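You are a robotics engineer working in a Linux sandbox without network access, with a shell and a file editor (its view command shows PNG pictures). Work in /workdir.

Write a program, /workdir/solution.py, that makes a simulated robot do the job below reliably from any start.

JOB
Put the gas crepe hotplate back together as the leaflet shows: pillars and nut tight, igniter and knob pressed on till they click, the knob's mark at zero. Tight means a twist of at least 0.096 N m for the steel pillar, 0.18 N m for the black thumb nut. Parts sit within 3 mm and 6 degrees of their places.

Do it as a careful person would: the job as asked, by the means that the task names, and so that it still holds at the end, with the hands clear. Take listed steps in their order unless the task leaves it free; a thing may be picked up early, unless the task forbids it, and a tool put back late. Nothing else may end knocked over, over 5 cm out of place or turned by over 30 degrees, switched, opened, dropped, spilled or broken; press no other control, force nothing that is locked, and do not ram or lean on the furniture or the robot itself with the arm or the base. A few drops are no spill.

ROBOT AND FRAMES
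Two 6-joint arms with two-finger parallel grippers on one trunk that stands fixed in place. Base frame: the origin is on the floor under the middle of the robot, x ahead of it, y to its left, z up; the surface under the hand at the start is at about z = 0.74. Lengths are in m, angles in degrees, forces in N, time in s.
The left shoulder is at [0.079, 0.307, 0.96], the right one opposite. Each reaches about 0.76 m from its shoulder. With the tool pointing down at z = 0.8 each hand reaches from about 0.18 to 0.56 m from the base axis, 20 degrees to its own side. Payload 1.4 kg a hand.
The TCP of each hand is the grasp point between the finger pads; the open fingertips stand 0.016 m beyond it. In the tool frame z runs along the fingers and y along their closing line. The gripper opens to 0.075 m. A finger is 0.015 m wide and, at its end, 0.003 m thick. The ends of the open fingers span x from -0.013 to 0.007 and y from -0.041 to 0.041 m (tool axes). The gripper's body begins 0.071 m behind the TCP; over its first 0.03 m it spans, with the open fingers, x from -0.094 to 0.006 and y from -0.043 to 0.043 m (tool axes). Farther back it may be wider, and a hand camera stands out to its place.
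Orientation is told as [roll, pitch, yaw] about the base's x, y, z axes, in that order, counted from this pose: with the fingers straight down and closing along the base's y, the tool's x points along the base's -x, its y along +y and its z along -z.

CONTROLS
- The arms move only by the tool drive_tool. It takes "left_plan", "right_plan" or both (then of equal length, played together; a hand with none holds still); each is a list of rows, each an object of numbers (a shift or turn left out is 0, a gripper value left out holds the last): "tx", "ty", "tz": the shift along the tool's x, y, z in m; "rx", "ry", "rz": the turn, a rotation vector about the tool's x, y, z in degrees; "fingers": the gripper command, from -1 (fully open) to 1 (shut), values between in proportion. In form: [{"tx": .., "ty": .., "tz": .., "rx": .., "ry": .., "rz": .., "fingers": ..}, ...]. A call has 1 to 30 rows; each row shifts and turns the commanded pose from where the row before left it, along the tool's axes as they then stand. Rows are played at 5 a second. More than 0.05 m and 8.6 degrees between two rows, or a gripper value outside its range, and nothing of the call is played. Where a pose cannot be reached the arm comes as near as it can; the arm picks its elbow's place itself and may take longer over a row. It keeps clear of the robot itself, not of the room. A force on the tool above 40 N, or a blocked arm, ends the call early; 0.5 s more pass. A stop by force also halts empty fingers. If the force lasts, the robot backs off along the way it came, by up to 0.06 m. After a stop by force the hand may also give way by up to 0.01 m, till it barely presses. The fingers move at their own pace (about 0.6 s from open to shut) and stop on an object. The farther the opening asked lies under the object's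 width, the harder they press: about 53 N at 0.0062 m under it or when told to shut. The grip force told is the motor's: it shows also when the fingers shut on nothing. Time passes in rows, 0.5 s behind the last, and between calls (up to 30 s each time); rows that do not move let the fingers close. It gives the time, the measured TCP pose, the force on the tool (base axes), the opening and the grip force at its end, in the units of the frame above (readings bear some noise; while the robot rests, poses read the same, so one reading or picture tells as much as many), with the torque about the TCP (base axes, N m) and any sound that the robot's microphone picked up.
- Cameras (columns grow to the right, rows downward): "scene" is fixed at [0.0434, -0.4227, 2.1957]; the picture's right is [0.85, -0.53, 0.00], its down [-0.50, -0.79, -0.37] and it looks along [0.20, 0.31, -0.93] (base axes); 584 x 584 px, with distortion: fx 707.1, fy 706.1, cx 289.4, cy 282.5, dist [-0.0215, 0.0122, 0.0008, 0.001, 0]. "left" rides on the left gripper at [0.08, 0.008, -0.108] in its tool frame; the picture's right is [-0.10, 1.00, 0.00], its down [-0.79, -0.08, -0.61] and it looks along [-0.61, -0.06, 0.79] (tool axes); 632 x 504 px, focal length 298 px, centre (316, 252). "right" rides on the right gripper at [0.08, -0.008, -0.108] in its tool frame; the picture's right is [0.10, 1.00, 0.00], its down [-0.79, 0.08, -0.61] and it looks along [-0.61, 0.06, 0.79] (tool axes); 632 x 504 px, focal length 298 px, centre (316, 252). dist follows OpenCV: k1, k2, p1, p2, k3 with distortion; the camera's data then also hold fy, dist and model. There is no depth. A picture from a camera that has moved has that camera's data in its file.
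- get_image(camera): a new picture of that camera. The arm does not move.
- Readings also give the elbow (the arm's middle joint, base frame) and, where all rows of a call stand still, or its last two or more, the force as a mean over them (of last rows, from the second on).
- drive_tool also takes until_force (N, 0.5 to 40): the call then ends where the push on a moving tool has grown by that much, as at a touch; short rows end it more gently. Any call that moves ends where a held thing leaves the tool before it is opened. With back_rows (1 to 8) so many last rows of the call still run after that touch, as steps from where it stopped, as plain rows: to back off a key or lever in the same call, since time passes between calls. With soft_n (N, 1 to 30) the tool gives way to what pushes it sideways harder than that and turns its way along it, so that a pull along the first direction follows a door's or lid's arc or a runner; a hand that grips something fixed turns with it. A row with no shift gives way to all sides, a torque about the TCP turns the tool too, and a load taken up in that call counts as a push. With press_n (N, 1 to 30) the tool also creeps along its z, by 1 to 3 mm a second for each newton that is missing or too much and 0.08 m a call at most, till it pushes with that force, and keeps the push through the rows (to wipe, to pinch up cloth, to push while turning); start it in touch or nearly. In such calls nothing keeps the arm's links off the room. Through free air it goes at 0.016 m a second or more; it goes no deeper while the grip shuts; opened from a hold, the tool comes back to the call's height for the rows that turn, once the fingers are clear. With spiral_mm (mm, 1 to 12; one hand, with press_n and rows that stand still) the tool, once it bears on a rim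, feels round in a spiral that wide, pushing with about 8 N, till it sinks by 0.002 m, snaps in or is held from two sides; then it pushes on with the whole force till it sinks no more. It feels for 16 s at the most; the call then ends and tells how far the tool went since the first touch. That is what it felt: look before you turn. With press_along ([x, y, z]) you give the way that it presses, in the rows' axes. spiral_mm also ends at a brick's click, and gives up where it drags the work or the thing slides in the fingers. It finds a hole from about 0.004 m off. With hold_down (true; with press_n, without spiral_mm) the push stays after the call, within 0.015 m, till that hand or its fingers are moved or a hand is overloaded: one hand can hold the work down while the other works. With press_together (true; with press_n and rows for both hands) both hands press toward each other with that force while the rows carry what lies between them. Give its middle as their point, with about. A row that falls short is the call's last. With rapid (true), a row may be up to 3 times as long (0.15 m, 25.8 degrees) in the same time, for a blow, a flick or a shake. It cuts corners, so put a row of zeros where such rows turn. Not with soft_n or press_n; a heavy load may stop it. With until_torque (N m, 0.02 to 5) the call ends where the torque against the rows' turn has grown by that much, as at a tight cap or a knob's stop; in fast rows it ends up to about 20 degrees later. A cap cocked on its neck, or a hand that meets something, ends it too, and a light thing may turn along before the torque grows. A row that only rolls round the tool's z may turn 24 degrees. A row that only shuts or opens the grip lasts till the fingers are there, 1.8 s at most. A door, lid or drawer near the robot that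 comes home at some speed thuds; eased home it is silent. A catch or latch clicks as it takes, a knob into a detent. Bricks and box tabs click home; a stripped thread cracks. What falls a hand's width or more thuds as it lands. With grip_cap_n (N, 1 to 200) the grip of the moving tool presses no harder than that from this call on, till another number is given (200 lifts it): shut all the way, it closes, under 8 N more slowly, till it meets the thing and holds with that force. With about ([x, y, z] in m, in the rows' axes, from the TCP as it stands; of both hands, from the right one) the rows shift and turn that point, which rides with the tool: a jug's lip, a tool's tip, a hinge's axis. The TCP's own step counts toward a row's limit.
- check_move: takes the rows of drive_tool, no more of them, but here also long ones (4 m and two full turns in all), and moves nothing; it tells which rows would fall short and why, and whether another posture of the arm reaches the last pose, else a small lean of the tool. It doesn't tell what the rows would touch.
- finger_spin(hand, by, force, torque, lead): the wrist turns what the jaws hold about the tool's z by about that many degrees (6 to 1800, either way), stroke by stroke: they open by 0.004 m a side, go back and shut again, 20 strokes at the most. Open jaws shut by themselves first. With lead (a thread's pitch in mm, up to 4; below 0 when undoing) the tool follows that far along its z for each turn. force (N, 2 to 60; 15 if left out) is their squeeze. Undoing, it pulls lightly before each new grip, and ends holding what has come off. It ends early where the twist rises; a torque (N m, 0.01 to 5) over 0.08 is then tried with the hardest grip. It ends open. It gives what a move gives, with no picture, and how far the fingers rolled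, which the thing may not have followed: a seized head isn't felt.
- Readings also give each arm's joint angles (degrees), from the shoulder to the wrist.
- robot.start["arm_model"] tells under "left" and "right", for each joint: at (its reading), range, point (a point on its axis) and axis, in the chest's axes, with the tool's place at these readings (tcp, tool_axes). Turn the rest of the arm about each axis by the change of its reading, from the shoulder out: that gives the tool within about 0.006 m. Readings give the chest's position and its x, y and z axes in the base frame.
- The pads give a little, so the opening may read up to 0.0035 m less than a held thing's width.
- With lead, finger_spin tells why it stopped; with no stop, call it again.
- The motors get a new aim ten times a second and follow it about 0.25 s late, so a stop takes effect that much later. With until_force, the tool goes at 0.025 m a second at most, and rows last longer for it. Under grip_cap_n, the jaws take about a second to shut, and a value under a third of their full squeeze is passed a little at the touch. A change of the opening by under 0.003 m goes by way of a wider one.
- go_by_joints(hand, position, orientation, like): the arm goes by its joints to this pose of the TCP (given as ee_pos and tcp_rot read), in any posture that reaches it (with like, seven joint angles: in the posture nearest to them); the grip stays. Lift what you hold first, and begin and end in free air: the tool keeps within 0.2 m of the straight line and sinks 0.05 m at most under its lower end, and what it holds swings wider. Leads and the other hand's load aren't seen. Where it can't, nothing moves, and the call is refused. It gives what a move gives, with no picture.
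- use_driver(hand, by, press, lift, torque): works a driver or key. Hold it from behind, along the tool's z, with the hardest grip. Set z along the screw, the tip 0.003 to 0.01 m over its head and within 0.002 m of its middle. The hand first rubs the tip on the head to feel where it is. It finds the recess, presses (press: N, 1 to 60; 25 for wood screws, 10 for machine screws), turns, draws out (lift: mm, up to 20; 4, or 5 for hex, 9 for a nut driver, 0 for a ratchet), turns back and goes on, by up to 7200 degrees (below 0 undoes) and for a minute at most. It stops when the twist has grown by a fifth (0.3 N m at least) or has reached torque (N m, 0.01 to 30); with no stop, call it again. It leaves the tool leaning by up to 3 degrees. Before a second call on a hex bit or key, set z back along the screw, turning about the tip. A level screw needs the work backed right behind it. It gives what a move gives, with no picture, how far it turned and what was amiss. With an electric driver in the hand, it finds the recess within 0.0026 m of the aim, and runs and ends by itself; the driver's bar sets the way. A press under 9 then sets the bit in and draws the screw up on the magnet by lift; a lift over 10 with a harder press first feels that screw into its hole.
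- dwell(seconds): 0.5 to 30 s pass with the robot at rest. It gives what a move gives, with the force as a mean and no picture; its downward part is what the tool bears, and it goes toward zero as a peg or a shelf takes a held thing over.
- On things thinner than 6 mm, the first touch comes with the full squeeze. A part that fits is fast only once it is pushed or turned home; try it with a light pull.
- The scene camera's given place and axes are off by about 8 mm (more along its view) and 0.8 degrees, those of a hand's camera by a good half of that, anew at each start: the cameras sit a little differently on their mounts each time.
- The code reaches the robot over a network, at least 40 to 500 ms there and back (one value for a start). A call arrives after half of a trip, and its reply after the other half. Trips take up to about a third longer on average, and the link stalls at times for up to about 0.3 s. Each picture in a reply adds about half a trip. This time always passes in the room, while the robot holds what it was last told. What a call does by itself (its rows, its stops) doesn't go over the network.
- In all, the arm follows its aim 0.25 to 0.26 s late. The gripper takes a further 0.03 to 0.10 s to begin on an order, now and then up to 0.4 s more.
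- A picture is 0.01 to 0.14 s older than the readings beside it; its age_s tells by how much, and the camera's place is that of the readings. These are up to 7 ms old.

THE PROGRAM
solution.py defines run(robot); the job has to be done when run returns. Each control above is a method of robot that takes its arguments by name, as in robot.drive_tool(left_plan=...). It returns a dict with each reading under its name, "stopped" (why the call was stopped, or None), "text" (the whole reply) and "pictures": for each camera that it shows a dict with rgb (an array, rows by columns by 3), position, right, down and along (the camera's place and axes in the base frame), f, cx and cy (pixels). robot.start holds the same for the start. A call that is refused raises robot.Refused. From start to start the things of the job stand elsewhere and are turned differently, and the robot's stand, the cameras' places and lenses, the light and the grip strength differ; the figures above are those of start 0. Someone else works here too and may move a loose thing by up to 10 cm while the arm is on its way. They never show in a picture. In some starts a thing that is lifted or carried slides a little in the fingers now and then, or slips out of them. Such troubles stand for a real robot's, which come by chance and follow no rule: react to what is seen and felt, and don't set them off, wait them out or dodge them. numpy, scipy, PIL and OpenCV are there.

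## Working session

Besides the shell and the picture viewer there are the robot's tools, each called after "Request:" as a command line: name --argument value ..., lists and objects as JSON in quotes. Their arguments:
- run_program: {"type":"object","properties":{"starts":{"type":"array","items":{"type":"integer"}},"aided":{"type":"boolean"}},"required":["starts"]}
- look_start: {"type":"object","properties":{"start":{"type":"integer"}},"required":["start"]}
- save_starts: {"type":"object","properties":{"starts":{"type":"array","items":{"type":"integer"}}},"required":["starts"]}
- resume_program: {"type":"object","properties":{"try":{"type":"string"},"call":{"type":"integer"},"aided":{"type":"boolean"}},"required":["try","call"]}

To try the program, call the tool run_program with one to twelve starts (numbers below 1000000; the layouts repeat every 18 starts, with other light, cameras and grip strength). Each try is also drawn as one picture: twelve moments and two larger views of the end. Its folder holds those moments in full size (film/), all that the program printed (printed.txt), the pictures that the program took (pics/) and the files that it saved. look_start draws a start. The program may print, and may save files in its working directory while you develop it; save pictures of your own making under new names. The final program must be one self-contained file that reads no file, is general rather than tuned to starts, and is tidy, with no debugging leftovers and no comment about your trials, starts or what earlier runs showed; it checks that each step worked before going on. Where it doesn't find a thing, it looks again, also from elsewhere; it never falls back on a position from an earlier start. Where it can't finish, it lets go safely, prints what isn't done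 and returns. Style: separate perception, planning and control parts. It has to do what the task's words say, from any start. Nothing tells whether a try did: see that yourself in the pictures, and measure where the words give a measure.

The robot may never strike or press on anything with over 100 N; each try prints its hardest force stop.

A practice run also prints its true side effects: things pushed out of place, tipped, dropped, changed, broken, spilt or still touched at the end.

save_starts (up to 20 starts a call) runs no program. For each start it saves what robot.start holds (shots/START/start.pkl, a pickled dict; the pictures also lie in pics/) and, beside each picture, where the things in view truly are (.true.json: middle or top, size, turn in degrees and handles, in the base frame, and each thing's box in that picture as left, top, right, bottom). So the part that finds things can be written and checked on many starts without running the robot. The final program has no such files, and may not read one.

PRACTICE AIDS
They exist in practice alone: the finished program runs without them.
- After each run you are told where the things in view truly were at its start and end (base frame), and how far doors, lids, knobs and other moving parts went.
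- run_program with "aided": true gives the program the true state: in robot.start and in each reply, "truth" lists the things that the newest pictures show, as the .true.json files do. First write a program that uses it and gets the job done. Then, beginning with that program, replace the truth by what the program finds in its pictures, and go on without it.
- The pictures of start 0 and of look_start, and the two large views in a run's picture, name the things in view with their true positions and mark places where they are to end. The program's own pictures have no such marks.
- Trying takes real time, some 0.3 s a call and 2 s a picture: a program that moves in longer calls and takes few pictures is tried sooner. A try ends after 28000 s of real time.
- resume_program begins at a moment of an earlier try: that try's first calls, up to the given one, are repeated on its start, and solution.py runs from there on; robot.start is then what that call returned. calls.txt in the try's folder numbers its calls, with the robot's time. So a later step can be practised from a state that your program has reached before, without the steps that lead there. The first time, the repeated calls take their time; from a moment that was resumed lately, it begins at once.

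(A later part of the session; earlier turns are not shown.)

```bash
cd /workdir; cat src/l_plan.py src/p_bench.py
```

```text
# ======================================================================================
# Planning: holds, and the legs by which a part gets to its seat
# ======================================================================================

YAWS = np.arange(0, 360, 10)
STAGING_COST, DRAG_COST = 2.5, 10.0
STROKE_REACH, BODY_SHIFT = 0.705, 0.041
SHIELD_FLARE = 8.0

# For each kind: the width between the pads, the height of the fingertips over its foot, and the grip force.
GRIPS = {PILLAR: (0.018, 0.040, 35), IGNITER: (0.016, 0.031, 25), SLEEVE: (0.025, 0.005, 20), NUT: (0.027, 0.0065, 25),
         CAP: (0.0255, 0.004, 20), KNOB: (0.035, 0.006, 30), BURNER: (0.0355, 0.0118, 45), SHIELD: (0.005, 0.006, 55),
         PLATE: (0.005, None, 200), POST: (0.012, 0.022, 200)}


class Hold:
    """A way to hold a part: the tool's pose in the part's frame, before a turn about the part's axis.

    A hold that drags has the shut fingers lying on the part's top."""

    def __init__(self, kind, tool, cost=0.0, drags=False):
        self.kind, self.tool, self.cost, self.drags = kind, tool, cost, drags
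        self.width, _, self.force = GRIPS[kind]
        self.opening = 0.0 if drags else self.width + (0.014 if kind in (SHIELD, PLATE) else 0.012)

    def at(self, pose, yaw):
        return pose @ Pose(R=rot_z(yaw)) @ self.tool

    def way_out(self, pose, yaw):
        """The direction in which the open fingers come off the part."""
        return pose.R @ rot_z(yaw) @ HANDLES[0].R[:, 2] if self.kind is PLATE else UP


def pinch(point, lean, pad):
    """The leaning tool that has a point (x, z) of its pads at this point."""
    R = tool_axes(0, lean)
    return Pose(point - R @ [pad[0], 0.0, pad[1]], R)


def holds_of(kind):
    height = GRIPS[kind][1]
    if kind in (PILLAR, IGNITER):
        return [Hold(kind, pinch(UP * (height + 0.012 * (60 < lean < 80)), lean, (-0.003, 0.016 if abs(lean) < 80 else 0.012)))
                for lean in (-100, -90, -55, -50, -45, -40, -20, -10, 0, 10, 20, 30, 37, 44, 50, 55, 60, 65, 70, 90, 100)]
    if kind is POST:
        return [Hold(kind, pinch(UP * height, lean, (-0.003, 0.008))) for lean in (30, 37, 44, 50, 55)]
    if kind is PLATE:
        return [Hold(kind, HANDLES[0] @ Pose(R=rot_z(turn)) @ pinch(np.array([HANDLE_LEG, 0, -0.031]), lean, (-0.002, 0.0165)),
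                     abs(lean - 20) / 30) for turn in (0, 180) for lean in (5, 15, 25, 35, 45)]
    corners = [(lean, (-0.003 + 0.007 * np.clip(lean / 30, -1, 1), 0.017)) for lean in (-20, -10, 0, 10, 20, 30, 37, 44, 50, 54)]
    if kind is SHIELD:
        walls = [Pose([0.0, side * 0.077, height], rot_x(-side * SHIELD_FLARE)) for side in (-1, 1)]
        return [Hold(kind, wall @ pinch(np.zeros(3), lean, pad)) for lean, pad in corners for wall in walls]
    return [Hold(kind, pinch(UP * height, lean, pad)) for lean, pad in corners]


def drags_of(kind):
    """The flat of the fingers on the far half of a part's top: this reaches farther than any pinch."""
    top = np.array([0.006, 0.0, HUB_TOP if kind is BURNER else kind.height])
    axes = [tool_axes(0, lean) @ rot_z(roll) for lean in (42, 48, 53, 57, 60, 63, 65) for roll in (-90, 90)]
    return [Hold(kind, Pose(top - R @ [-0.003, 0.0, 0.016] + UP * 0.0035, R), drags=True) for R in axes]


HOLDS = {kind: holds_of(kind) for kind in GRIPS}
DRAGS = {kind: drags_of(kind) for kind in (SLEEVE, BURNER, NUT, CAP, KNOB)}


def tool_costs(linkage, tools, balls, space, rises=(0.0, 0.02, 0.045)):
    """How awkward it is to bring the tool straight down to each pose; infinite where it cannot be done."""
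    leans = np.array([angle_between(tool.R[:, 2], -UP) for tool in tools])
    margins = np.array([joint_margin(linkage.joints(tool)) if lean < 72 else 0 for tool, lean in zip(tools, leans)])
    costs, good = np.full(len(tools), math.inf), np.nonzero(margins > 1.5)[0]
    if len(good):
        gap, floor = (np.reshape(gaps, (len(good), -1)).min(1)
                      for gaps in space.gaps(balls, [tools[k].raised(rise) for k in good for rise in rises]))
        low = np.array([space.table + 0.008 - (tools[k].apply(HAND_BALLS[:, :3])[:, 2] - HAND_BALLS[:, 3]).min() for k in good])
        crowding = np.array([0.26 - length(tools[k].apply([0.05, 0.0, -0.1])[:2]) for k in good])
        terms = [leans[good] / 35, (14 - margins[good]) / 9, (0.008 - gap) / 0.004, low / 0.004, crowding / 0.05]
        costs[good] = np.where((gap > 0.001) & (floor > 0.0012), np.sum(np.maximum(terms, 0) ** 2, 0), math.inf)
    return costs


def levelled(pose):
    """The pose of a lying round part, rolled so that its y axis is level."""
    y = unit(np.cross(UP, pose.R[:, 2]))
    return Pose(pose.p, np.c_[np.cross(y, pose.R[:, 2]), y, pose.R[:, 2]]) if pose.tilt > 45 else pose


def hold_costs(linkage, holds, pose, space):
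    """The cost of each hold, at each yaw, on a part with this pose."""
    kind, costs = holds[0].kind, np.full((len(holds), len(YAWS)), math.inf)
    step = 180 if pose.tilt > 45 or kind is PLATE else 60 if kind is BURNER and not holds[0].drags else 10
    if length((pose.p - arm_base(linkage.hand))[:2]) < 0.77 + kind.radius:
        for row, hold in enumerate(holds):
            tools = [hold.at(pose, yaw) for yaw in YAWS[::step // 10]]
            costs[row, ::step // 10] = hold.cost + tool_costs(linkage, tools, gripper_balls(hold.opening), space)
    return costs


class Leg:
    """One carry of a part by one hand, to its seat or to a stop on the table."""

    def __init__(self, hand, thing, hold, yaw, goal, cost):
        self.hand, self.thing, self.hold, self.yaw, self.goal, self.cost, self.final = hand, thing, hold, yaw, goal, cost, False


def best_leg(hand, thing, goal, first, second):
    """The leg by the cheapest hold that suits the tables of costs at both of its ends."""
    period = thing.kind.repeat // 10 or 1
    first, second = (costs.reshape(len(costs), -1, period) for costs in (first, second))
    total = first.min(1) + second.min(1)
    row, offset = np.unravel_index(np.argmin(total), total.shape)
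    pick, place = (YAWS[np.argmin(costs[row, :, offset]) * period + offset] for costs in (first, second))
    return Leg(hand, thing, HOLDS[thing.kind][row], pick, goal @ Pose(R=rot_z(place - pick)), total[row, offset])


def free_spots(radius, space, border, hands, count):
    """Places on the table, well apart, where a part can be left between two legs."""
    points = np.array([(x, y, space.table) for x in np.arange(0.2, 0.72, 0.02) for y in np.arange(-0.7, 0.7, 0.02)])
    room = np.min([thing.distance(points + UP * 0.004) for thing in space.things], 0) - radius
    room = np.minimum(room, [depth_within(border, point) - radius for point in points])
    reach = np.max([np.linalg.norm((points - arm_base(hand))[:, :2], axis=1) for hand in hands], 0)
    worth = np.where((room > 0.012) & (reach < 0.68), np.minimum(room, 0.06) - 0.25 * np.abs(reach - 0.45), -math.inf)
    spots = []
    while len(spots) < count and np.isfinite(worth.max()):
        spots.append(points[np.argmax(worth)])
        worth[np.linalg.norm(points - spots[-1], axis=1) < 0.05] = -math.inf
    return spots


def laid(kind, spot, turn):
    """The pose of a long part that lies on its side over a spot."""
    return Pose(spot, rot_z(turn)) @ Pose([-kind.height / 2, 0.0, kind.radius], rot_y(90))


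def plan_put_down(linkage, kind, in_tool, opening, space, border):
    """A free place on the table for a held part, standing if that can be done; None if there is none."""
    standing = [Pose(spot, rot_z(yaw)) for spot in free_spots(kind.radius, space, border, [linkage.hand], 8) for yaw in YAWS]
    lying = [laid(kind, spot, yaw) @ Pose(R=rot_z(roll)) for spot in free_spots(kind.height / 2, space, border, [linkage.hand], 4)
             for yaw in YAWS[::3] for roll in YAWS if kind in (PILLAR, IGNITER)]
    for poses in filter(None, (standing, lying)):
        costs = tool_costs(linkage, [pose @ in_tool.inv() for pose in poses], gripper_balls(opening), space)
        if np.isfinite(costs.min()):
            return poses[int(np.argmin(costs))]
    return None


class Route:
    """The ways in which one part can get from where it is to a seat."""

    def __init__(self, linkages, thing, seat, space, border):
        thing.pose = levelled(thing.pose)
        self.linkages, self.thing, self.seat, self.space, self.border = linkages, thing, seat, space.without(thing), border
        self.picks, self.places = ({hand: self.costs(hand, pose) for hand in HANDS} for pose in (thing.pose, seat))

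    def costs(self, hand, pose):
        return hold_costs(self.linkages[hand], HOLDS[self.thing.kind], pose, self.space)

    def direct(self):
        for hand in HANDS:
            leg = best_leg(hand, self.thing, self.seat, self.picks[hand], self.places[hand])
            leg.final = True
            yield leg

    def staged(self, first, second):
        """Legs that stand the part on the table, from where the second hand takes it on."""
        thing = self.thing
        for spot in free_spots(thing.kind.radius, self.space, self.border, (first, second), 8):
            stops = {hand: self.costs(hand, Pose(spot)) for hand in {first, second}}
            for steps in range(thing.kind.repeat // 10 or 1):
                there, onward = (np.roll(stops[hand], -steps, 1) for hand in (first, second))
                leg = best_leg(first, thing, Pose(spot, rot_z(10 * steps)), self.picks[first], there)
                leg.cost += STAGING_COST + best_leg(second, thing, self.seat, onward, self.places[second]).cost
                yield leg

    def relaid(self, hand):
        """Legs that lay a lying part down elsewhere, from where it can be stood up."""
        thing, kind = self.thing, self.thing.kind
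        spots = free_spots(kind.height / 2, self.space, self.border, [hand], 8)
        standing = np.min([self.costs(hand, Pose(spot)) for spot in spots] or [self.places[hand]], 0)
        for spot, turn in itertools.product(spots, range(0, 360, 30)):
            pose = laid(kind, spot, turn)
            there = self.costs(hand, pose)
            leg = best_leg(hand, thing, pose, self.picks[hand], there)
            leg.cost += 2 * STAGING_COST + best_leg(hand, thing, pose, there, standing).cost
            yield leg

    def dragged(self, hand):
        """Legs that draw a far part nearer."""
        thing, linkage, holds = self.thing, self.linkages[hand], DRAGS[self.thing.kind]
        inward = (arm_base(hand) - thing.pose.p)[:2]
        first = hold_costs(linkage, holds, thing.pose, self.space) if length(inward) > 0.68 else np.full(1, math.inf)
        for turn, way in itertools.product((0, -25, 25), (0.055, 0.03)) if np.isfinite(first.min()) else ():
            goal = thing.pose.shifted(bearing(heading(inward) + turn) * way)
            lane = np.linspace(thing.pose.p, goal.p, 6)[1:] + UP * 0.005
            if all(other.distance(lane).min() > thing.kind.radius + 0.004 for other in self.space.things):
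                total = np.maximum(first, hold_costs(linkage, holds, goal, self.space))
                row, column = np.unravel_index(np.argmin(total), total.shape)
                yield Leg(hand, thing, holds[row], YAWS[column], goal, DRAG_COST + total[row, column] / 4 + abs(turn) / 20 - 20 * way)

    def first_leg(self):
        """The first leg of the cheapest way, or None."""
        thing, legs = self.thing, list(self.direct())

        def dearer_than(cost):
            return min(leg.cost for leg in legs) > cost

        for first, second in itertools.product(HANDS, HANDS):
            if dearer_than(self.picks[first].min() + self.places[second].min() + STAGING_COST + 1):
                legs += self.staged(first, second)
        if np.isfinite(min(costs.min() for costs in self.places.values())):
            for hand in HANDS:
                if thing.pose.tilt > 45 and dearer_than(self.picks[hand].min() + 2 * STAGING_COST + 6):
                    legs += self.relaid(hand)
            if thing.pose.tilt < 45 and thing.kind in DRAGS and min(costs.min() for costs in self.picks.values()) > 6:
                legs += self.dragged(nearest_hand(thing.pose.p))
        best = min(legs, key=lambda leg: leg.cost)
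        return best if np.isfinite(best.cost) else None


def plan_stroke(linkage, kind, pose, space):
    """The hold with the widest free swing about a part's axis: its worth, itself, and the yaws at which its strokes begin and end."""
    options = []
    for hold in HOLDS[kind]:
        balls = gripper_balls(hold.opening)
        costs = tool_costs(linkage, [hold.at(pose, yaw) for yaw in range(0, 360, 5)], balls, space, (0.0,))
        free = costs < min(costs.min() + 1.6, 1e9)
        for start in np.nonzero(free & ~np.roll(free, 1))[0]:
            run = int(np.argmin(np.roll(free, -start))) - 1
            middle, half = 5 * start + 2.5 * run, min(2.5 * run, 100)
            if run > 2:
                options.append((math.log(half) - 0.25 * costs.min(), hold, middle + half, middle - half))
    return max(options, key=lambda option: option[0], default=None)


def reach_to(point):
    return min(length((point - arm_base(hand))[:2]) for hand in HANDS)


def plan_body_shift(linkages, body, space):
    """The leg that slides the body, by its post, so that its farthest stud can be worked on; None if there is no need or way."""
    stud = max(((body @ seat).p for seat in SEATS[PILLAR]), key=reach_to)
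    if reach_to(stud) < STROKE_REACH:
        return None
    rim = body.apply(np.concatenate([solid.corners for solid in BODY.solids[1:5]]) * [1, 1, 0] + UP * 0.01)
    others = [thing for thing in space.things if thing.kind is not BODY]
    shifts = [bearing(a) * BODY_SHIFT * share for a in range(130, 231, 5) for share in (1.0, 0.85, 0.7)]
    post = Thing(POST, body.raised(PAN_FLOOR))
    post.seat = Pose(UP * PAN_FLOOR)
    for shift in sorted(shifts, key=lambda shift: reach_to(stud + shift)):
        if all(other.distance(rim + shift * share).min() > 0.005 for other in others for share in (0.5, 0.75, 1.0)):
            hand = nearest_hand(stud + shift)
            costs = hold_costs(linkages[hand], HOLDS[POST], post.pose, space) + np.abs(wrap(YAWS + body.yaw - heading(-shift))) / 20
            row, column = np.unravel_index(np.argmin(costs), costs.shape)
            if np.isfinite(costs[row, column]):
                return Leg(hand, post, HOLDS[POST][row], YAWS[column], post.pose.shifted(shift), costs[row, column])
    return None


class Hunt:
    """Where a hidden peg may be, after the places at which a part did not go on."""

    OFFSETS = np.array([(x, y, 0.0) for x in np.arange(-6, 6.1, 0.4) for y in np.arange(-6, 6.1, 0.4)]) / 1000

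    def __init__(self):
        self.belief = (1 + (np.linalg.norm(self.OFFSETS, axis=1) / 0.0025) ** 2) ** -2.5

    def nearness(self, offset):
        return np.exp(-(np.linalg.norm(self.OFFSETS - offset, axis=1) / 0.0011) ** 3)

    def next_after(self, miss):
        self.belief *= 1 - 0.85 * self.nearness(miss)
        return max(self.OFFSETS, key=lambda offset: self.belief @ self.nearness(offset))
# ======================================================================================
# Control: the work bench, its calibration and the survey of the table
# ======================================================================================

# Points that the survey looks at, in the body's frame; y is counted toward the looking hand's side.
SURVEY = [(-0.2, 0.06), (-0.21, 0.2), (-0.23, 0.33), (-0.23, 0.46), (-0.17, 0.52), (-0.13, 0.42), (-0.14, 0.28),
          (0.04, 0.46), (0.2, 0.36), (0.1, 0.24), (0.2, 0.1)]
INVENTORY = [LEAFLET, PLATE, SHIELD, BURNER, BOARD, SLEEVE, KNOB, NUT, IGNITER] + [PILLAR] * 3 + [CAP] * 6
SURE_MERIT = 0.4


class Bench:
    """The robot with all that it knows of the table."""

    def __init__(self, robot):
        self.robot, self.calibration = robot, Calibration()
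        self.arms = {hand: Arm(robot, hand, self.calibration) for hand in HANDS}
        self.things, self.wood, self.border, self.busy = [], {}, None, None

    @property
    def table(self):
        return self.calibration.table

    @property
    def linkages(self):
        return {hand: self.calibration.linkage(hand) for hand in HANDS}

    @property
    def space(self):
        known = self.calibration.body_slot is not None
        return Space(self.table, self.things + ([Thing(BODY, self.calibration.body)] if known else []))

    def take_arm(self, hand):
        """The arm to work with; the other one goes to rest first."""
        if self.busy != hand:
            self.busy = hand
            self.travel(self.arms[OTHER[hand]], rest_pose(OTHER[hand]))
        return self.arms[hand]

    def path(self, arm, goal, opening=0.0, grasp=None):
        """A free way for the hand, and what it holds, from where it is to the goal."""
        arm.drift = Pose()
        balls, space = gripper_balls(max(arm.opening, opening)), self.space
        if grasp:
            balls, space = np.r_[balls, load_balls(grasp.thing.kind, grasp.in_tool)], space.without(grasp.thing)
        return plan_path(arm.linkage, arm.pose, within_reach(arm.linkage, goal), space, balls)

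    def travel(self, arm, goal, opening=None, **options):
        arm.move(*self.path(arm, goal, opening or 0.0), opening=opening, **options)

    def sight(self, arm, view, held=None, slack=0.0, learn=False):
        """Matches a view with the body, which makes the arm's moves nearby exact. Tells whether it did."""
        clear = view.clear.copy()
        for thing in self.things:
            if thing is held or (thing.seat is not None and thing.kind is not SHIELD):
                thing.blot_out(view)
        matched = self.calibration.sight_body(view, learn, slack)
        if matched:
            arm.drift = view.camera @ (self.calibration.linkage(arm.hand).pose(view.q) @ view.mount).inv()
        view.clear = clear
        return matched

    def neighbours(self, thing):
        """The things that may hide a part of this one."""
        return [other for other in self.space.things if other is not thing
                and length((other.middle - thing.middle)[:2]) < thing.kind.radius + other.kind.radius + 0.08]

    def look_at(self, hand, target, distance, earlier=None, **wishes):
        """A picture of the target, from another side than the earlier poses, to which it adds its own."""
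        earlier = [] if earlier is None else earlier
        pose = plan_look(self.calibration.linkage(hand), target, distance, self.space, earlier, **wishes)
        if pose is None:
            return None
        arm = self.take_arm(hand)
        self.travel(arm, pose, opening=MAX_OPENING, rest=1)
        earlier.append(pose)
        return arm.picture()

    def spot_body(self, views):
        for x, y in ((0.45, 0.05), (0.45, -0.1), (0.6, 0.2), (0.6, -0.2), (0.35, 0.3), (0.35, -0.3), (0.65, 0.0)):
            body = find_body(views, self.table)
            if body is not None:
                return body
            view = self.look_at("left" if y > 0 else "right", np.array([x, y, self.table]), 0.36, floor=0.18)
            views = [view] if view else []
        raise Setback("the hotplate's body was not found")

    def calibrate(self, hand, rough):
        """Views of the body from several sides tell the arm's errors and the body's place."""
        calibration, poses, views, fitted = self.calibration, [], [], 0
        for _ in range(3):
            fresh = [self.look_at(hand, rough.apply([-0.03, 0.0, 0.05]), 0.24, poses, steep=0.3, floor=0.15)
                     for _ in range(2 if views else 5)]
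            fresh = [view for view in fresh if view]
            if not views:
                calibration.learn_mount(fresh)
            if calibration.body_slot is None:
                calibration.put_body(find_body(fresh[:2], self.table) or rough, 15, 6)
            for view in fresh:
                fitted += calibration.sight_body(calibration.place_view(view))
                calibration.solve(afresh=True)
            views += fresh
            if fitted >= 4:
                return views
        raise Setback(f"the {hand} camera could not be matched with the hotplate's body")

    def sweep(self, hand, shift=0.0):
        """Pictures of this hand's half of the table."""
        poses = []
        targets = [self.calibration.body.apply([x + shift, (y - shift) * SIDE[hand], 0.0]) for x, y in SURVEY]
        views = [self.look_at(hand, target, 0.28, poses, steep=2.0, floor=0.15) for target in targets]
        return [view for view in views if view]

    def chart(self, views, middle, reach, known):
        for view in views:
            dye(self.calibration.place_view(view), self.wood[view.hand])
        return Chart(views, self.table, middle, np.array(reach), [Thing(BODY, self.calibration.body), *known], self.border)

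    def survey(self):
        """Calibrates both arms and finds all things; it looks again at what is doubtful or missing."""
        first = [View(picture, hand, self.arms[hand].opening) for hand, picture in self.robot.start["pictures"].items() if hand in HANDS]
        rough, views = self.spot_body([self.calibration.place_view(view) for view in first]), []
        for hand in HANDS:
            fresh = self.calibrate(hand, rough)
            rough = self.calibration.body
            fresh += self.sweep(hand)
            self.wood[hand] = wood_tint(fresh)
            views += fresh
        for shift in (0.04, -0.03, None):
            chart = self.chart(views, rough.p, (0.36, 0.66), [])
            self.things, self.border = chart.find(INVENTORY), chart.border
            doubtful = [thing for thing in self.things if thing.merit < SURE_MERIT and isinstance(thing.kind, Turned)]
            dbg("chart", len(self.things), [thing.kind.name for thing in doubtful].__repr__())  #DBG
            if shift is None or (len(self.things) == len(INVENTORY) and not doubtful):
                break
            for thing in sorted(doubtful, key=lambda thing: thing.middle[1]):
                views += self.close_views(thing.middle, 2)
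            if len(self.things) < len(INVENTORY):
                views += [view for hand in HANDS for view in self.sweep(hand, shift)]
        for thing in self.things:
            self.examine(thing)

    def close_views(self, point, count, distance=0.22):
        hand, poses = nearest_hand(point), []
        return [view for view in (self.look_at(hand, point, distance, poses, floor=0.1) for _ in range(count)) if view]

    def examine(self, thing):
        """Looks at a lying part from both ends and from both sides, to learn just how it lies."""
        if thing.pose.tilt > 45:
            along = unit(thing.pose.R[:, 2] * [1, 1, 0])
            sides = [UP + along, UP * 2 + np.cross(UP, along), UP - along, UP * 2 - np.cross(UP, along)]
            views = [self.look_at(nearest_hand(thing.middle), thing.middle, 0.2, floor=0.04, side=side) for side in sides]
            if any(views):
                thing.pose = orient_thing(thing, [view for view in views if view], self.neighbours(thing)).pose
                for view in filter(None, views): dbg("examine", tru(self, thing), thing.pose.tilt, view=view, things=[thing])  #DBG

    def locate_body(self, hand, shift, turn):
        """Measures the body's place anew after it may have moved by about shift mm and turn degrees."""
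        calibration, poses, fitted = self.calibration, [], 0
        calibration.loosen_body(shift, turn)
        for _ in range(6):
            view = self.look_at(hand, calibration.body.apply([-0.05, 0.0, 0.05]), 0.24, poses, steep=0.3, floor=0.15)
            fitted += bool(view) and self.sight(self.arms[hand], view, learn=True)
            if fitted == 3:
                break
        for thing in self.things:
            if thing.seat is not None:
                thing.pose = calibration.body @ thing.seat
        dbg("body", fitted, calibration.body.p * 1000, calibration.body.yaw)  #DBG
        if not fitted:
            calibration.put_body(self.spot_body([]), 15, 6)
            raise Setback("the hotplate's body is not where it was")

    def search(self, kind, spot=None):
        """Looks for a missing thing round the spot where it was last, in ever wider rounds, and then all over the table."""
        views = []
        for reach, shift in [(0.13, None), (0.22, None)] * (spot is not None) + [(None, 0.0), (None, 0.04)]:
            if reach:
                views += self.close_views(np.r_[spot[:2], self.table], 3, 0.16 + reach)
                chart = self.chart(views, spot, [reach + kind.radius] * 2, self.things)
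            else:
                views += [view for hand in HANDS for view in self.sweep(hand, shift)]
                chart = self.chart(views, self.calibration.body.p, (0.36, 0.66), self.things)
            for found in chart.find([kind]):
                dbg("search", kind.name, reach, found.pose.p * 1000, found.pose.tilt, found.merit, tru(self, found))  #DBG
                self.things.append(found)
                self.examine(found)
                return
        raise Setback(f"a {kind.name} is not to be found")
```

```bash
cd /workdir; cat src/q_hand.py src/r_job.py
```

```text
# ======================================================================================
# Control: picking up, fitting, pressing and tightening
# ======================================================================================

HOVER = 0.05
WEIGHTS = {PLATE: 7.0, BURNER: 4.0}
SLACK = {PLATE: 2.5, BURNER: 1.5, SHIELD: 0.7}

# For each kind, over its seat: the top of its peg, and a height that it gets under only by going on.
FITS = {PILLAR: (0.010, 0.0065), IGNITER: (0.012, 0.006), SHIELD: (0.054, 0.004), SLEEVE: (0.0505, 0.004), BURNER: (0.0305, 0.004),
        NUT: (0.012, 0.008), CAP: (0.009, 0.004), PLATE: (0.007, 0.007), KNOB: (0.012, 0.006)}

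# For each threaded kind: the least turn (degrees) that it needs, and the twist (N m) that is taken for tight.
THREADS = {PILLAR: (1000, 0.125), NUT: (2000, 0.22)}
THREAD_GRIP = 42

# How a part may shift in the fingers: as they close, when it slides, and when it lies still.
CLOSING, SLIDING, RESTING = np.array([(2, 0.7, 0.3, 1, 1, 1), (1.5, 0.7, 3, 1.5, 4, 1.5), (0.5, 0.4, 0.4, 0.7, 1.2, 0.7)])


class Astray(Setback):
    """A thing is not where it was thought to be."""

    def __init__(self, thing):
        super().__init__(f"a {thing.kind.name} is not where it was")
        self.thing = thing


class Grasp:
    """A part in a hand."""

    def __init__(self, arm, leg):
        self.arm, self.thing, self.hold, self.yaw = arm, leg.thing, leg.hold, leg.yaw
        seen, meant = arm.pose.inv() @ self.thing.pose, self.hold.at(Pose(), self.yaw)
        self.anchor = self.in_tool = seen.shifted([0.0, -(seen @ meant).p[1], 0.0])

    @property
    def pose(self):
        return self.arm.pose @ self.in_tool

    @property
    def firm(self):
        return -0.0042 < self.arm.opening - self.hold.width < 0.003

    def tool_for(self, pose):
        return pose @ self.in_tool.inv()

    def refit(self, view, spread=SLIDING, others=()):
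        """Measures how the part lies in the fingers; a spread's axes are across, along the closing line, and up."""
        tool, kind = view.camera @ view.mount.inv(), self.thing.kind
        across = unit(np.cross(tool.R[:, 1], UP))
        pivot = Pose(tool.apply([-0.003, 0.0, 0.01]), np.c_[across, tool.R[:, 1], np.cross(across, tool.R[:, 1])])
        before, play = Thing(kind, tool @ self.anchor), [1, 1, 1, 2, 1, 3] if kind in SLACK else 1
        still = fit_thing(before, [view], RESTING * play, (5, 3, 2), others, pivot)
        moved = seek_thing(before, view, spread * play, others, pivot)
        slid = spread is CLOSING or moved[1] > still[1] + 0.12
        after, share, count = moved if slid else still
        dbg("in hand", "%.2f|%.2f/%d" % (still[1], moved[1], count), (pivot.inv() @ after.pose).minus(pivot.inv() @ before.pose), "SLID" * (slid and spread is not CLOSING), view=view, things=[after])  #DBG
        if share > 0.35:
            self.in_tool = tool.inv() @ after.pose
            self.anchor = self.in_tool if slid else self.anchor
        self.thing.pose = tool @ self.in_tool


class Hands:
    """The skills by which parts are moved and fastened."""

    def __init__(self, bench):
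        self.bench, self.grasp = bench, None

    def watch(self, arm, thing, reaches=(6, 4, 2)):
        """Fits a thing in a new picture; tells how far (mm) from its last place it is."""
        view, spread = arm.picture(), (6, 6, 0.7, 1.5, 1.5, 10) if thing.pose.tilt > 45 else (6, 6, 0.3, 0.2, 0.2, 4)
        if thing.seat is not None:
            matched = self.bench.sight(arm, view)
            dbg("sight", matched, (arm.drift @ thing.pose).minus(thing.pose))  #DBG
            if matched:
                return 0.0
            spread = (2, 2, 0.3, 0.2, 0.2, 2)
        fitted, share, count = fit_thing(thing, [view], spread, reaches, self.bench.neighbours(thing))
        shift = fitted.pose.minus(thing.pose)
        dbg("watch", "%.2f/%d" % (share, count), shift, tru(self.bench, fitted), view=view, things=[fitted])  #DBG
        if share < 0.35 or count < 10:
            raise Astray(thing)
        thing.pose = levelled(fitted.pose)
        return length(shift[:3])

    def reach_round(self, hand, thing, hold, yaw):
        """Brings the open fingers round a thing, once two pictures agree on where it is."""
        arm, way = self.bench.take_arm(hand), hold.way_out(thing.pose, yaw)

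        def above(height):
            return within_reach(arm.linkage, hold.at(thing.pose, yaw).shifted(way * height))

        opening = max(hold.opening, 0.03 * hold.drags)
        arm.settle(*self.bench.path(arm, above(HOVER + 0.01), opening), opening=opening, tries=1)
        self.watch(arm, thing, (14, 9, 5, 3, 2))
        for _ in range(3):
            arm.settle(above(HOVER - 0.01), tries=2, within=2.0)
            if self.watch(arm, thing) < 2.5:
                break
        else:
            raise Astray(thing)
        if hold.drags:
            arm.grip(10)
        arm.settle(*[above(height) for height in np.linspace(HOVER - 0.018, 0.0, 5)], tries=3, shake=0.8, within=1.2)
        dbg("down", arm.pose.minus(above(0.0)))  #DBG
        return arm

    def take_hold(self, leg):
        arm = self.reach_round(leg.hand, leg.thing, leg.hold, leg.yaw)
        grasp = self.grasp = Grasp(arm, leg)
        arm.grip(leg.hold.force)
        dbg("grip", "%.1f" % (arm.opening * 1000), arm.reply[arm.hand + "_gripper_force"])  #DBG
        if not grasp.firm:
            raise Astray(leg.thing)
        return grasp, arm

    def pick(self, leg):
        thing, (grasp, arm) = leg.thing, self.take_hold(leg)
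        grasp.refit(arm.picture(), CLOSING, self.bench.neighbours(thing))
        thing.seat, start = None, arm.pose
        if thing.kind in WEIGHTS:
            for share in (0.5, 1.0):
                arm.load = (UP * WEIGHTS[thing.kind] * share, grasp.in_tool.p)
                arm.move(start.raised(0.007 * share), shift=0.003, turn=0.7, rest=1)
        arm.move(*column(arm.linkage, start, start.p[2] + 0.03, 0.008), shift=0.01)
        dbg("lifted", arm.pose.minus(start.raised(0.03)), arm.reply[arm.hand + "_wrist_force"])  #DBG

    def let_go(self, arm, opening, way=UP):
        """Opens the fingers and draws them off the part."""
        arm.relax()
        arm.open(opening)
        self.grasp, start = None, arm.pose
        arm.creep(*[within_reach(arm.linkage, start.shifted(way * height)) for height in np.linspace(0.006, HOVER + 0.005, 9)], rest=1)

    def release(self):
        grasp = self.grasp
        grasp.thing.pose = grasp.pose
        self.let_go(grasp.arm, grasp.hold.opening, grasp.hold.way_out(grasp.pose, grasp.yaw))

    def drag(self, leg):
        """Draws a far part nearer under the flat of the fingers."""
        thing, shift = leg.thing, leg.goal.p - leg.thing.pose.p
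        arm = self.reach_round(leg.hand, thing, leg.hold, leg.yaw)
        start = leg.hold.at(thing.pose, leg.yaw).raised(-0.002)
        arm.load = (-UP * (3.0 + 1.5 * WEIGHTS.get(thing.kind, 0.0)), [-0.003, 0.0, 0.016])
        arm.creep(*[start] * 4)
        dbg("drag from", arm.pose.minus(start), arm.reply[arm.hand + "_wrist_force"])  #DBG
        dbg("pic", view=arm.picture(), things=[thing])  #DBG
        arm.creep(*[start.shifted(shift * share) for share in np.linspace(0, 1, 24)], shake=0.4)
        dbg("drag to", arm.pose.minus(start), shift * 1000, arm.reply[arm.hand + "_wrist_force"])  #DBG
        thing.pose = thing.pose.shifted((arm.pose.p - start.p) * [1, 1, 0])
        dbg("pic", view=arm.picture(), things=[thing])  #DBG
        arm.load, end = None, start.shifted(shift)
        arm.creep(*[end.raised(height) for height in np.linspace(0.0, HOVER, 9)])

    def slide_body(self, leg):
        """Pulls the body by its post, ever harder, till it has come the way."""
        shift = leg.goal.p - leg.thing.pose.p
        grasp, arm = self.take_hold(leg)
        start, come = arm.pose, 0.0
        for force in np.arange(3.0, 24.0, 1.5):
            arm.load = (unit(shift) * force, [-0.003, 0.0, 0.008])
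            arm.creep(*[start.shifted(shift * share) for share in np.linspace(come, min(come + 0.4, 1.0), 6)], shake=0.4)
            come = (arm.pose.p - start.p) @ shift / (shift @ shift)
            dbg("slide", force, "%.2f" % come, arm.pose.minus(start), arm.reply[arm.hand + "_wrist_force"])  #DBG
            if come > 0.93:
                break
        arm.relax()
        shift = (arm.pose.p - start.p) * [1, 1, 0]
        self.bench.calibration.put_body(self.bench.calibration.body.shifted(shift), 3, 3)
        self.let_go(arm, leg.hold.opening + 0.01)

    def aim_at(self, goal, seated):
        """Looks how the part lies in the fingers and, over the body, where its seat truly is."""
        grasp, bench = self.grasp, self.bench
        if not grasp.firm:
            raise Astray(grasp.thing)
        view = grasp.arm.picture()
        grasp.refit(view)
        if seated:
            matched = bench.sight(grasp.arm, view, grasp.thing, SLACK.get(grasp.thing.kind, 0.0))
            dbg("sight", matched, "drift", (grasp.arm.drift @ goal).minus(goal), "part", grasp.pose.minus(goal), tru(bench, Thing(grasp.thing.kind, grasp.pose)))  #DBG
            if grasp.thing.kind is CAP:
                goal = self.on_burner(view, goal)
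        return goal

    def on_burner(self, view, goal):
        """A cap's seat, moved to the nearest nozzle of the burner as the view shows it."""
        burner = next((thing for thing in self.bench.things if thing.kind is BURNER and thing.seat is not None), None)
        if burner is None: return goal  #DBG
        fitted, share, count = fit_thing(burner, [view], (1, 1, 0.2, 0.3, 0.3, 2), (5, 3, 2), self.bench.neighbours(burner))
        dbg("burner", "%.2f/%d" % (share, count), fitted.pose.minus(burner.pose), view=view, things=[fitted])  #DBG
        nozzle = min((fitted if share > 0.3 else burner).pose.apply(NOZZLES), key=lambda point: length(point - goal.p))
        return Pose([*nozzle[:2], goal.p[2]], goal.R)

    def lower(self, goal, height):
        """Lowers the part in stages toward this height over the goal, while it follows. Returns its height."""
        grasp = self.grasp
        aimed = grasp.pose.p[2] - goal.p[2]
        while True:
            start, aimed = aimed, max(height, aimed - 0.01)
            steps = np.linspace(start, aimed, 2 + int(abs(start - aimed) / 0.002))[1:]
            grasp.arm.creep(*[grasp.tool_for(goal.raised(z)) for z in steps])
            reached = grasp.pose.p[2] - goal.p[2]
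            dbg("lower %.1f" % (aimed * 1000), grasp.pose.minus(goal), grasp.arm.sounds)  #DBG
            if aimed <= height or reached > aimed + 0.008:
                return reached

    def feel_on(self, goal, enough):
        """Lowers the part onto its peg; where it lands on top, it is dabbed about till it sinks. Tells whether it did."""
        grasp, hunt, aim, lag = self.grasp, Hunt(), np.zeros(3), np.zeros(3)
        level = self.lower(goal, enough - 0.011)
        for _ in range(10):
            if level < enough:
                return True
            landed = (grasp.pose.p - goal.p) * [1, 1, 0]
            lag += 0.5 * (np.clip(landed - aim, -0.003, 0.003) - lag)
            aim = hunt.next_after(landed) - lag
            trial = goal.shifted(aim)
            grasp.arm.creep(*[grasp.tool_for(trial.raised(level + z / 1000)) for z in (5, 5, 4, 4, 3, 1, -1, -3, -5, -8)], shake=0.7)
            reached = grasp.pose.p[2] - goal.p[2]
            dbg("dab", aim[:2] * 1000, grasp.pose.minus(goal), grasp.arm.sounds)  #DBG
            if reached < level - 0.0015:
                level = self.lower(trial, enough - 0.011)
        return level < enough

    def place(self, goal, seated):
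        """Carries the held part over its goal and lowers it till it sits."""
        grasp = self.grasp
        arm, (peg, enough) = grasp.arm, FITS[grasp.thing.kind] if seated else (0.0, 0.0)
        arm.settle(*self.bench.path(arm, grasp.tool_for(goal.raised(peg + 0.026)), grasp=grasp), tries=1, shift=0.03)
        goal, arm.sounds = self.aim_at(goal, seated), ""
        for _ in range(3):
            arm.settle(within_reach(arm.linkage, grasp.tool_for(goal.raised(peg + 0.007))), tries=2, within=1.5)
            goal = self.aim_at(goal, seated)
            arm.settle(grasp.tool_for(goal.raised(peg + 0.004)), within=0.9, shake=0.9)
            dbg("over", grasp.pose.minus(goal))  #DBG
            if self.feel_on(goal, enough) if seated else self.lower(goal, -0.006) < 0.008:
                grasp.thing.pose = grasp.pose
                return goal
            heights = np.arange(grasp.pose.p[2] - goal.p[2], peg + 0.008, 0.003)
            arm.creep(*[grasp.tool_for(goal.raised(z)) for z in [*heights, peg + 0.008]])
        raise Setback(f"a {grasp.thing.kind.name} does not go on")

    def click(self, goal):
        """Presses the held part home, ever harder, till it is heard to click."""
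        grasp, arm = self.grasp, self.grasp.arm
        for force in (2, 4, 6, 9, 12, 15, 19):
            if arm.sounds:
                break
            arm.load = (-UP * force, grasp.in_tool.p)
            arm.creep(*[grasp.tool_for(goal.raised(-0.002))] * 4)
            dbg("press", force, grasp.pose.minus(goal), arm.sounds)  #DBG
        if not arm.sounds:
            raise Setback(f"a {grasp.thing.kind.name} does not click home")

    def tighten(self, thing):
        """Screws a part down stroke by stroke; each stroke begins with a short test of the twist that it takes.

        The fingers slip before the thread is overloaded."""
        space, (needed, tight) = self.bench.space.without(thing), THREADS[thing.kind]
        thing.pose = self.bench.calibration.body @ thing.seat.raised(0.0012)
        plans = {hand: plan_stroke(linkage, thing.kind, thing.pose, space) for hand, linkage in self.bench.linkages.items()}
        hand = max(HANDS, key=lambda hand: plans[hand][0] if plans[hand] else -math.inf)
        if not plans[hand]:
            raise Setback(f"a {thing.kind.name} cannot be turned")
        _, hold, first, last = plans[hand]
        dbg("strokes", hand, first, last, angle_between(hold.tool.R[:, 2], -UP))  #DBG
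        arm = self.reach_round(hand, thing, hold, first)
        stroke = [hold.at(thing.pose, yaw) for yaw in np.linspace(first, last, 2 + int((first - last) / 7.6))]

        def test():
            arm.move(*stroke[1:3], rest=3)
            return arm.twist(thing.pose.p)

        def go_back():
            turn = int(np.argmin([length(vec_of(pose.R.T @ arm.pose.R)) for pose in stroke]))
            arm.move(*stroke[turn::-1])
            return turn * (first - last) / (len(stroke) - 1)

        idle, force, resisted, limit = test(), THREAD_GRIP, 0, thing.screwed + 1.7 * needed
        go_back()
        while thing.screwed < limit:
            arm.grip(force)
            if abs(arm.opening - hold.width) > 0.004:
                raise Astray(thing)
            twist = test() - idle
            dbg("test", "%.0f" % thing.screwed, force, "%.2f idle %.2f" % (twist, idle), arm.pose.minus(stroke[2]), "%.1f" % (arm.opening * 1000), arm.sounds, tru(self.bench, thing)[-4:])  #DBG
            resisted = resisted + 1 if twist > tight else 0
            if resisted >= (2 if thing.screwed > needed else 5):
                self.let_go(arm, hold.opening)
                return arm
            if twist < 0.6 * tight and stroke[3:]:
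                arm.turn(*stroke[3:], torque=0.7 * tight)
            elif twist < tight and thing.screwed > needed:
                force += 6
            arm.open(hold.opening)
            thing.screwed += go_back()
        raise Setback(f"a {thing.kind.name} does not get tight")

    def check(self, arm, thing):
        """Where a part that was put on its seat is, seen from the hand that left it or else from elsewhere."""
        bench, poses, best = self.bench, [], (thing, 0.0)
        spread = (2, 2, 2, 1.5, 1.5, 4) if thing.kind is PLATE else (0.7, 0.7, 1.2, 0.5, 0.5, 5)
        for attempt in range(3):
            if attempt or thing.kind is PLATE:
                target = bench.calibration.body.apply([-0.09, 0.0, 0.07]) if thing.kind is PLATE else thing.middle
                view = bench.look_at(arm.hand, target, 0.22, poses, floor=0.15)
            else:
                view = arm.picture()
            matched = view and bench.sight(arm, view)
            if view:
                fitted, share, count = seek_thing(thing, view, np.array(spread), bench.neighbours(thing))
                dbg("check", matched, "%.2f/%d" % (share, count), fitted.pose.minus(thing.pose), tru(bench, fitted), view=view, things=[fitted])  #DBG
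                best = max(best, (fitted, share * (count >= 10) * (1.0 if matched else 0.6)), key=lambda fit: fit[1])
            if best[1] > 0.45:
                break
        if best[1] < 0.2:
            dbg("!! not seen"); return thing.pose  #DBG
            thing.seat = None
            raise Astray(thing)
        return best[0].pose
# ======================================================================================
# The job, step by step as the leaflet lists it
# ======================================================================================

ATTEMPTS = 6

# For parts that have play on their seats: how far off (mm, degrees of tilt, degrees of turn) they may be left.
LEEWAY = {BURNER: (9.0, 9.0, 3.5), PLATE: (2.6, 1.3, 3.5)}


class Job:
    def __init__(self, robot):
        self.bench = Bench(robot)
        self.hands, self.body_slid = Hands(self.bench), False

    def choose_leg(self, kind, seat):
        """The next leg of the loose part that is easiest to bring to this seat."""
        bench, body = self.bench, self.bench.calibration.body
        for _ in range(2):
            loose = [thing for thing in bench.things if thing.kind is kind and thing.seat is None]
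            for thing in sorted(loose, key=lambda thing: (thing.pose.tilt > 45, length(thing.middle - body.p))):
                leg = Route(bench.linkages, thing, body @ seat, bench.space, bench.border).first_leg()
                if leg:
                    return leg
            bench.things = [thing for thing in bench.things if thing not in loose]
            bench.search(kind, loose[0].middle if loose else None)
        raise Setback(f"no {kind.name} is within reach")

    def carry(self, kind, seat):
        """Takes a loose part to this seat, or to a stop on its way there."""
        hands, leg = self.hands, self.choose_leg(kind, seat)
        thing, arm = leg.thing, self.bench.arms[leg.hand]
        dbg("==", kind.name, leg.hand, leg.final, "drag" * leg.hold.drags, "cost %.1f" % leg.cost, "lean %.0f/%.0f" % tuple(angle_between(leg.hold.at(p, leg.yaw).R[:, 2], -UP) for p in (thing.pose, leg.goal)), thing.pose.p * 1000, "" if leg.final else leg.goal.p * 1000)  #DBG
        if leg.hold.drags:
            hands.drag(leg)
            return
        hands.pick(leg)
        goal = hands.place(leg.goal, leg.final)
        if leg.final and kind in (IGNITER, KNOB):
            hands.click(goal)
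        hands.release()
        thing.pose, thing.seat = (goal, seat) if leg.final else (goal, None)
        self.bench.calibration.bare &= not (leg.final and kind is SHIELD)
        if leg.final and kind not in THREADS:
            self.approve(arm, thing)

    def approve(self, arm, thing):
        """Takes a part as fast if it is seen to sit well; else it is to be set anew."""
        seen = self.hands.check(arm, thing)
        shift, tilt, turn = LEEWAY.get(thing.kind, (math.inf,) * 3)
        off = seen.minus(thing.pose)
        thing.fast = length(off[:3]) < shift and length(off[3:5]) < tilt and abs(off[5]) < turn
        if thing.kind in LEEWAY:
            thing.pose = seen if thing.kind is PLATE else Pose(thing.pose.p, rot_z(seen.yaw))
        if not thing.fast:
            thing.seat = None
            raise Setback(f"the {thing.kind.name} sits askew")

    def recover(self):
        """Gets the hand clear after a setback; what it holds is put down on the table."""
        bench, hands = self.bench, self.hands
        arm, grasp = bench.arms[bench.busy], hands.grasp
        goal = grasp and grasp.firm and grasp.thing.seat is None and plan_put_down(
            arm.linkage, grasp.thing.kind, grasp.in_tool, grasp.hold.opening, bench.space.without(grasp.thing), bench.border)
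        if goal:
            hands.place(goal, False)
            hands.release()
            grasp.thing.pose = goal
        else:
            hands.let_go(arm, max(arm.opening, grasp.hold.opening if grasp else 0.04))

    def mount(self, kind, seat):
        """Brings a part of this kind to its seat and fastens it."""
        bench, hands = self.bench, self.hands
        for _ in range(5):
            if not any(thing.seat is seat for thing in bench.things):
                self.carry(kind, seat)
        thing = next((thing for thing in bench.things if thing.seat is seat), None)
        if thing is None:
            raise Setback(f"a {kind.name} does not get to its seat")
        if not thing.fast:
            arm = hands.tighten(thing)
            thing.pose = bench.calibration.body @ seat
            self.approve(arm, thing)

    def draw_body_near(self):
        """Slides the body a little nearer if a stud is too far off to screw a pillar on."""
        leg = plan_body_shift(self.bench.linkages, self.bench.calibration.body, self.bench.space)
        if leg and not self.body_slid:
            dbg("== body", leg.hand, leg.cost, (leg.goal.p - leg.thing.pose.p) * 1000)  #DBG
            self.hands.slide_body(leg)
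            self.body_slid = True
            self.bench.locate_body(leg.hand, 3, 3)

    def insist(self, step, *details):
        """Does a step; after a setback it clears up, finds again what went astray, and tries anew."""
        bench, trouble = self.bench, None
        for _ in range(ATTEMPTS):
            try:
                if trouble:
                    self.recover()
                if isinstance(trouble, Astray) and trouble.thing.seat is None and trouble.thing in bench.things:
                    bench.things.remove(trouble.thing)
                    bench.search(trouble.thing.kind, trouble.thing.middle)
                return step(*details)
            except Setback as setback:
                dbg("!!", setback)  #DBG
                if _ >= 3: break  #DBG
                trouble = setback
            except Exception:  #DBG
                import traceback; dbg("!! BUG", traceback.format_exc()); break  #DBG
        dbg("!! GIVE UP"); DBG.failed.append(details and details[0].name)  #DBG
        try: self.recover()  #DBG
        except Exception as e: dbg("!! recover", repr(e))  #DBG
        return  #DBG
        raise trouble

    def work(self):
        self.bench.survey()
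        dev_plan(self)  #DBG
        self.insist(self.draw_body_near)
        for kind, seats in SEATS.items():
            if kind in DBG.skip: continue  #DBG
            for seat in seats:
                self.insist(self.mount, kind, seat)
        self.bench.take_arm(OTHER[self.bench.busy])
```

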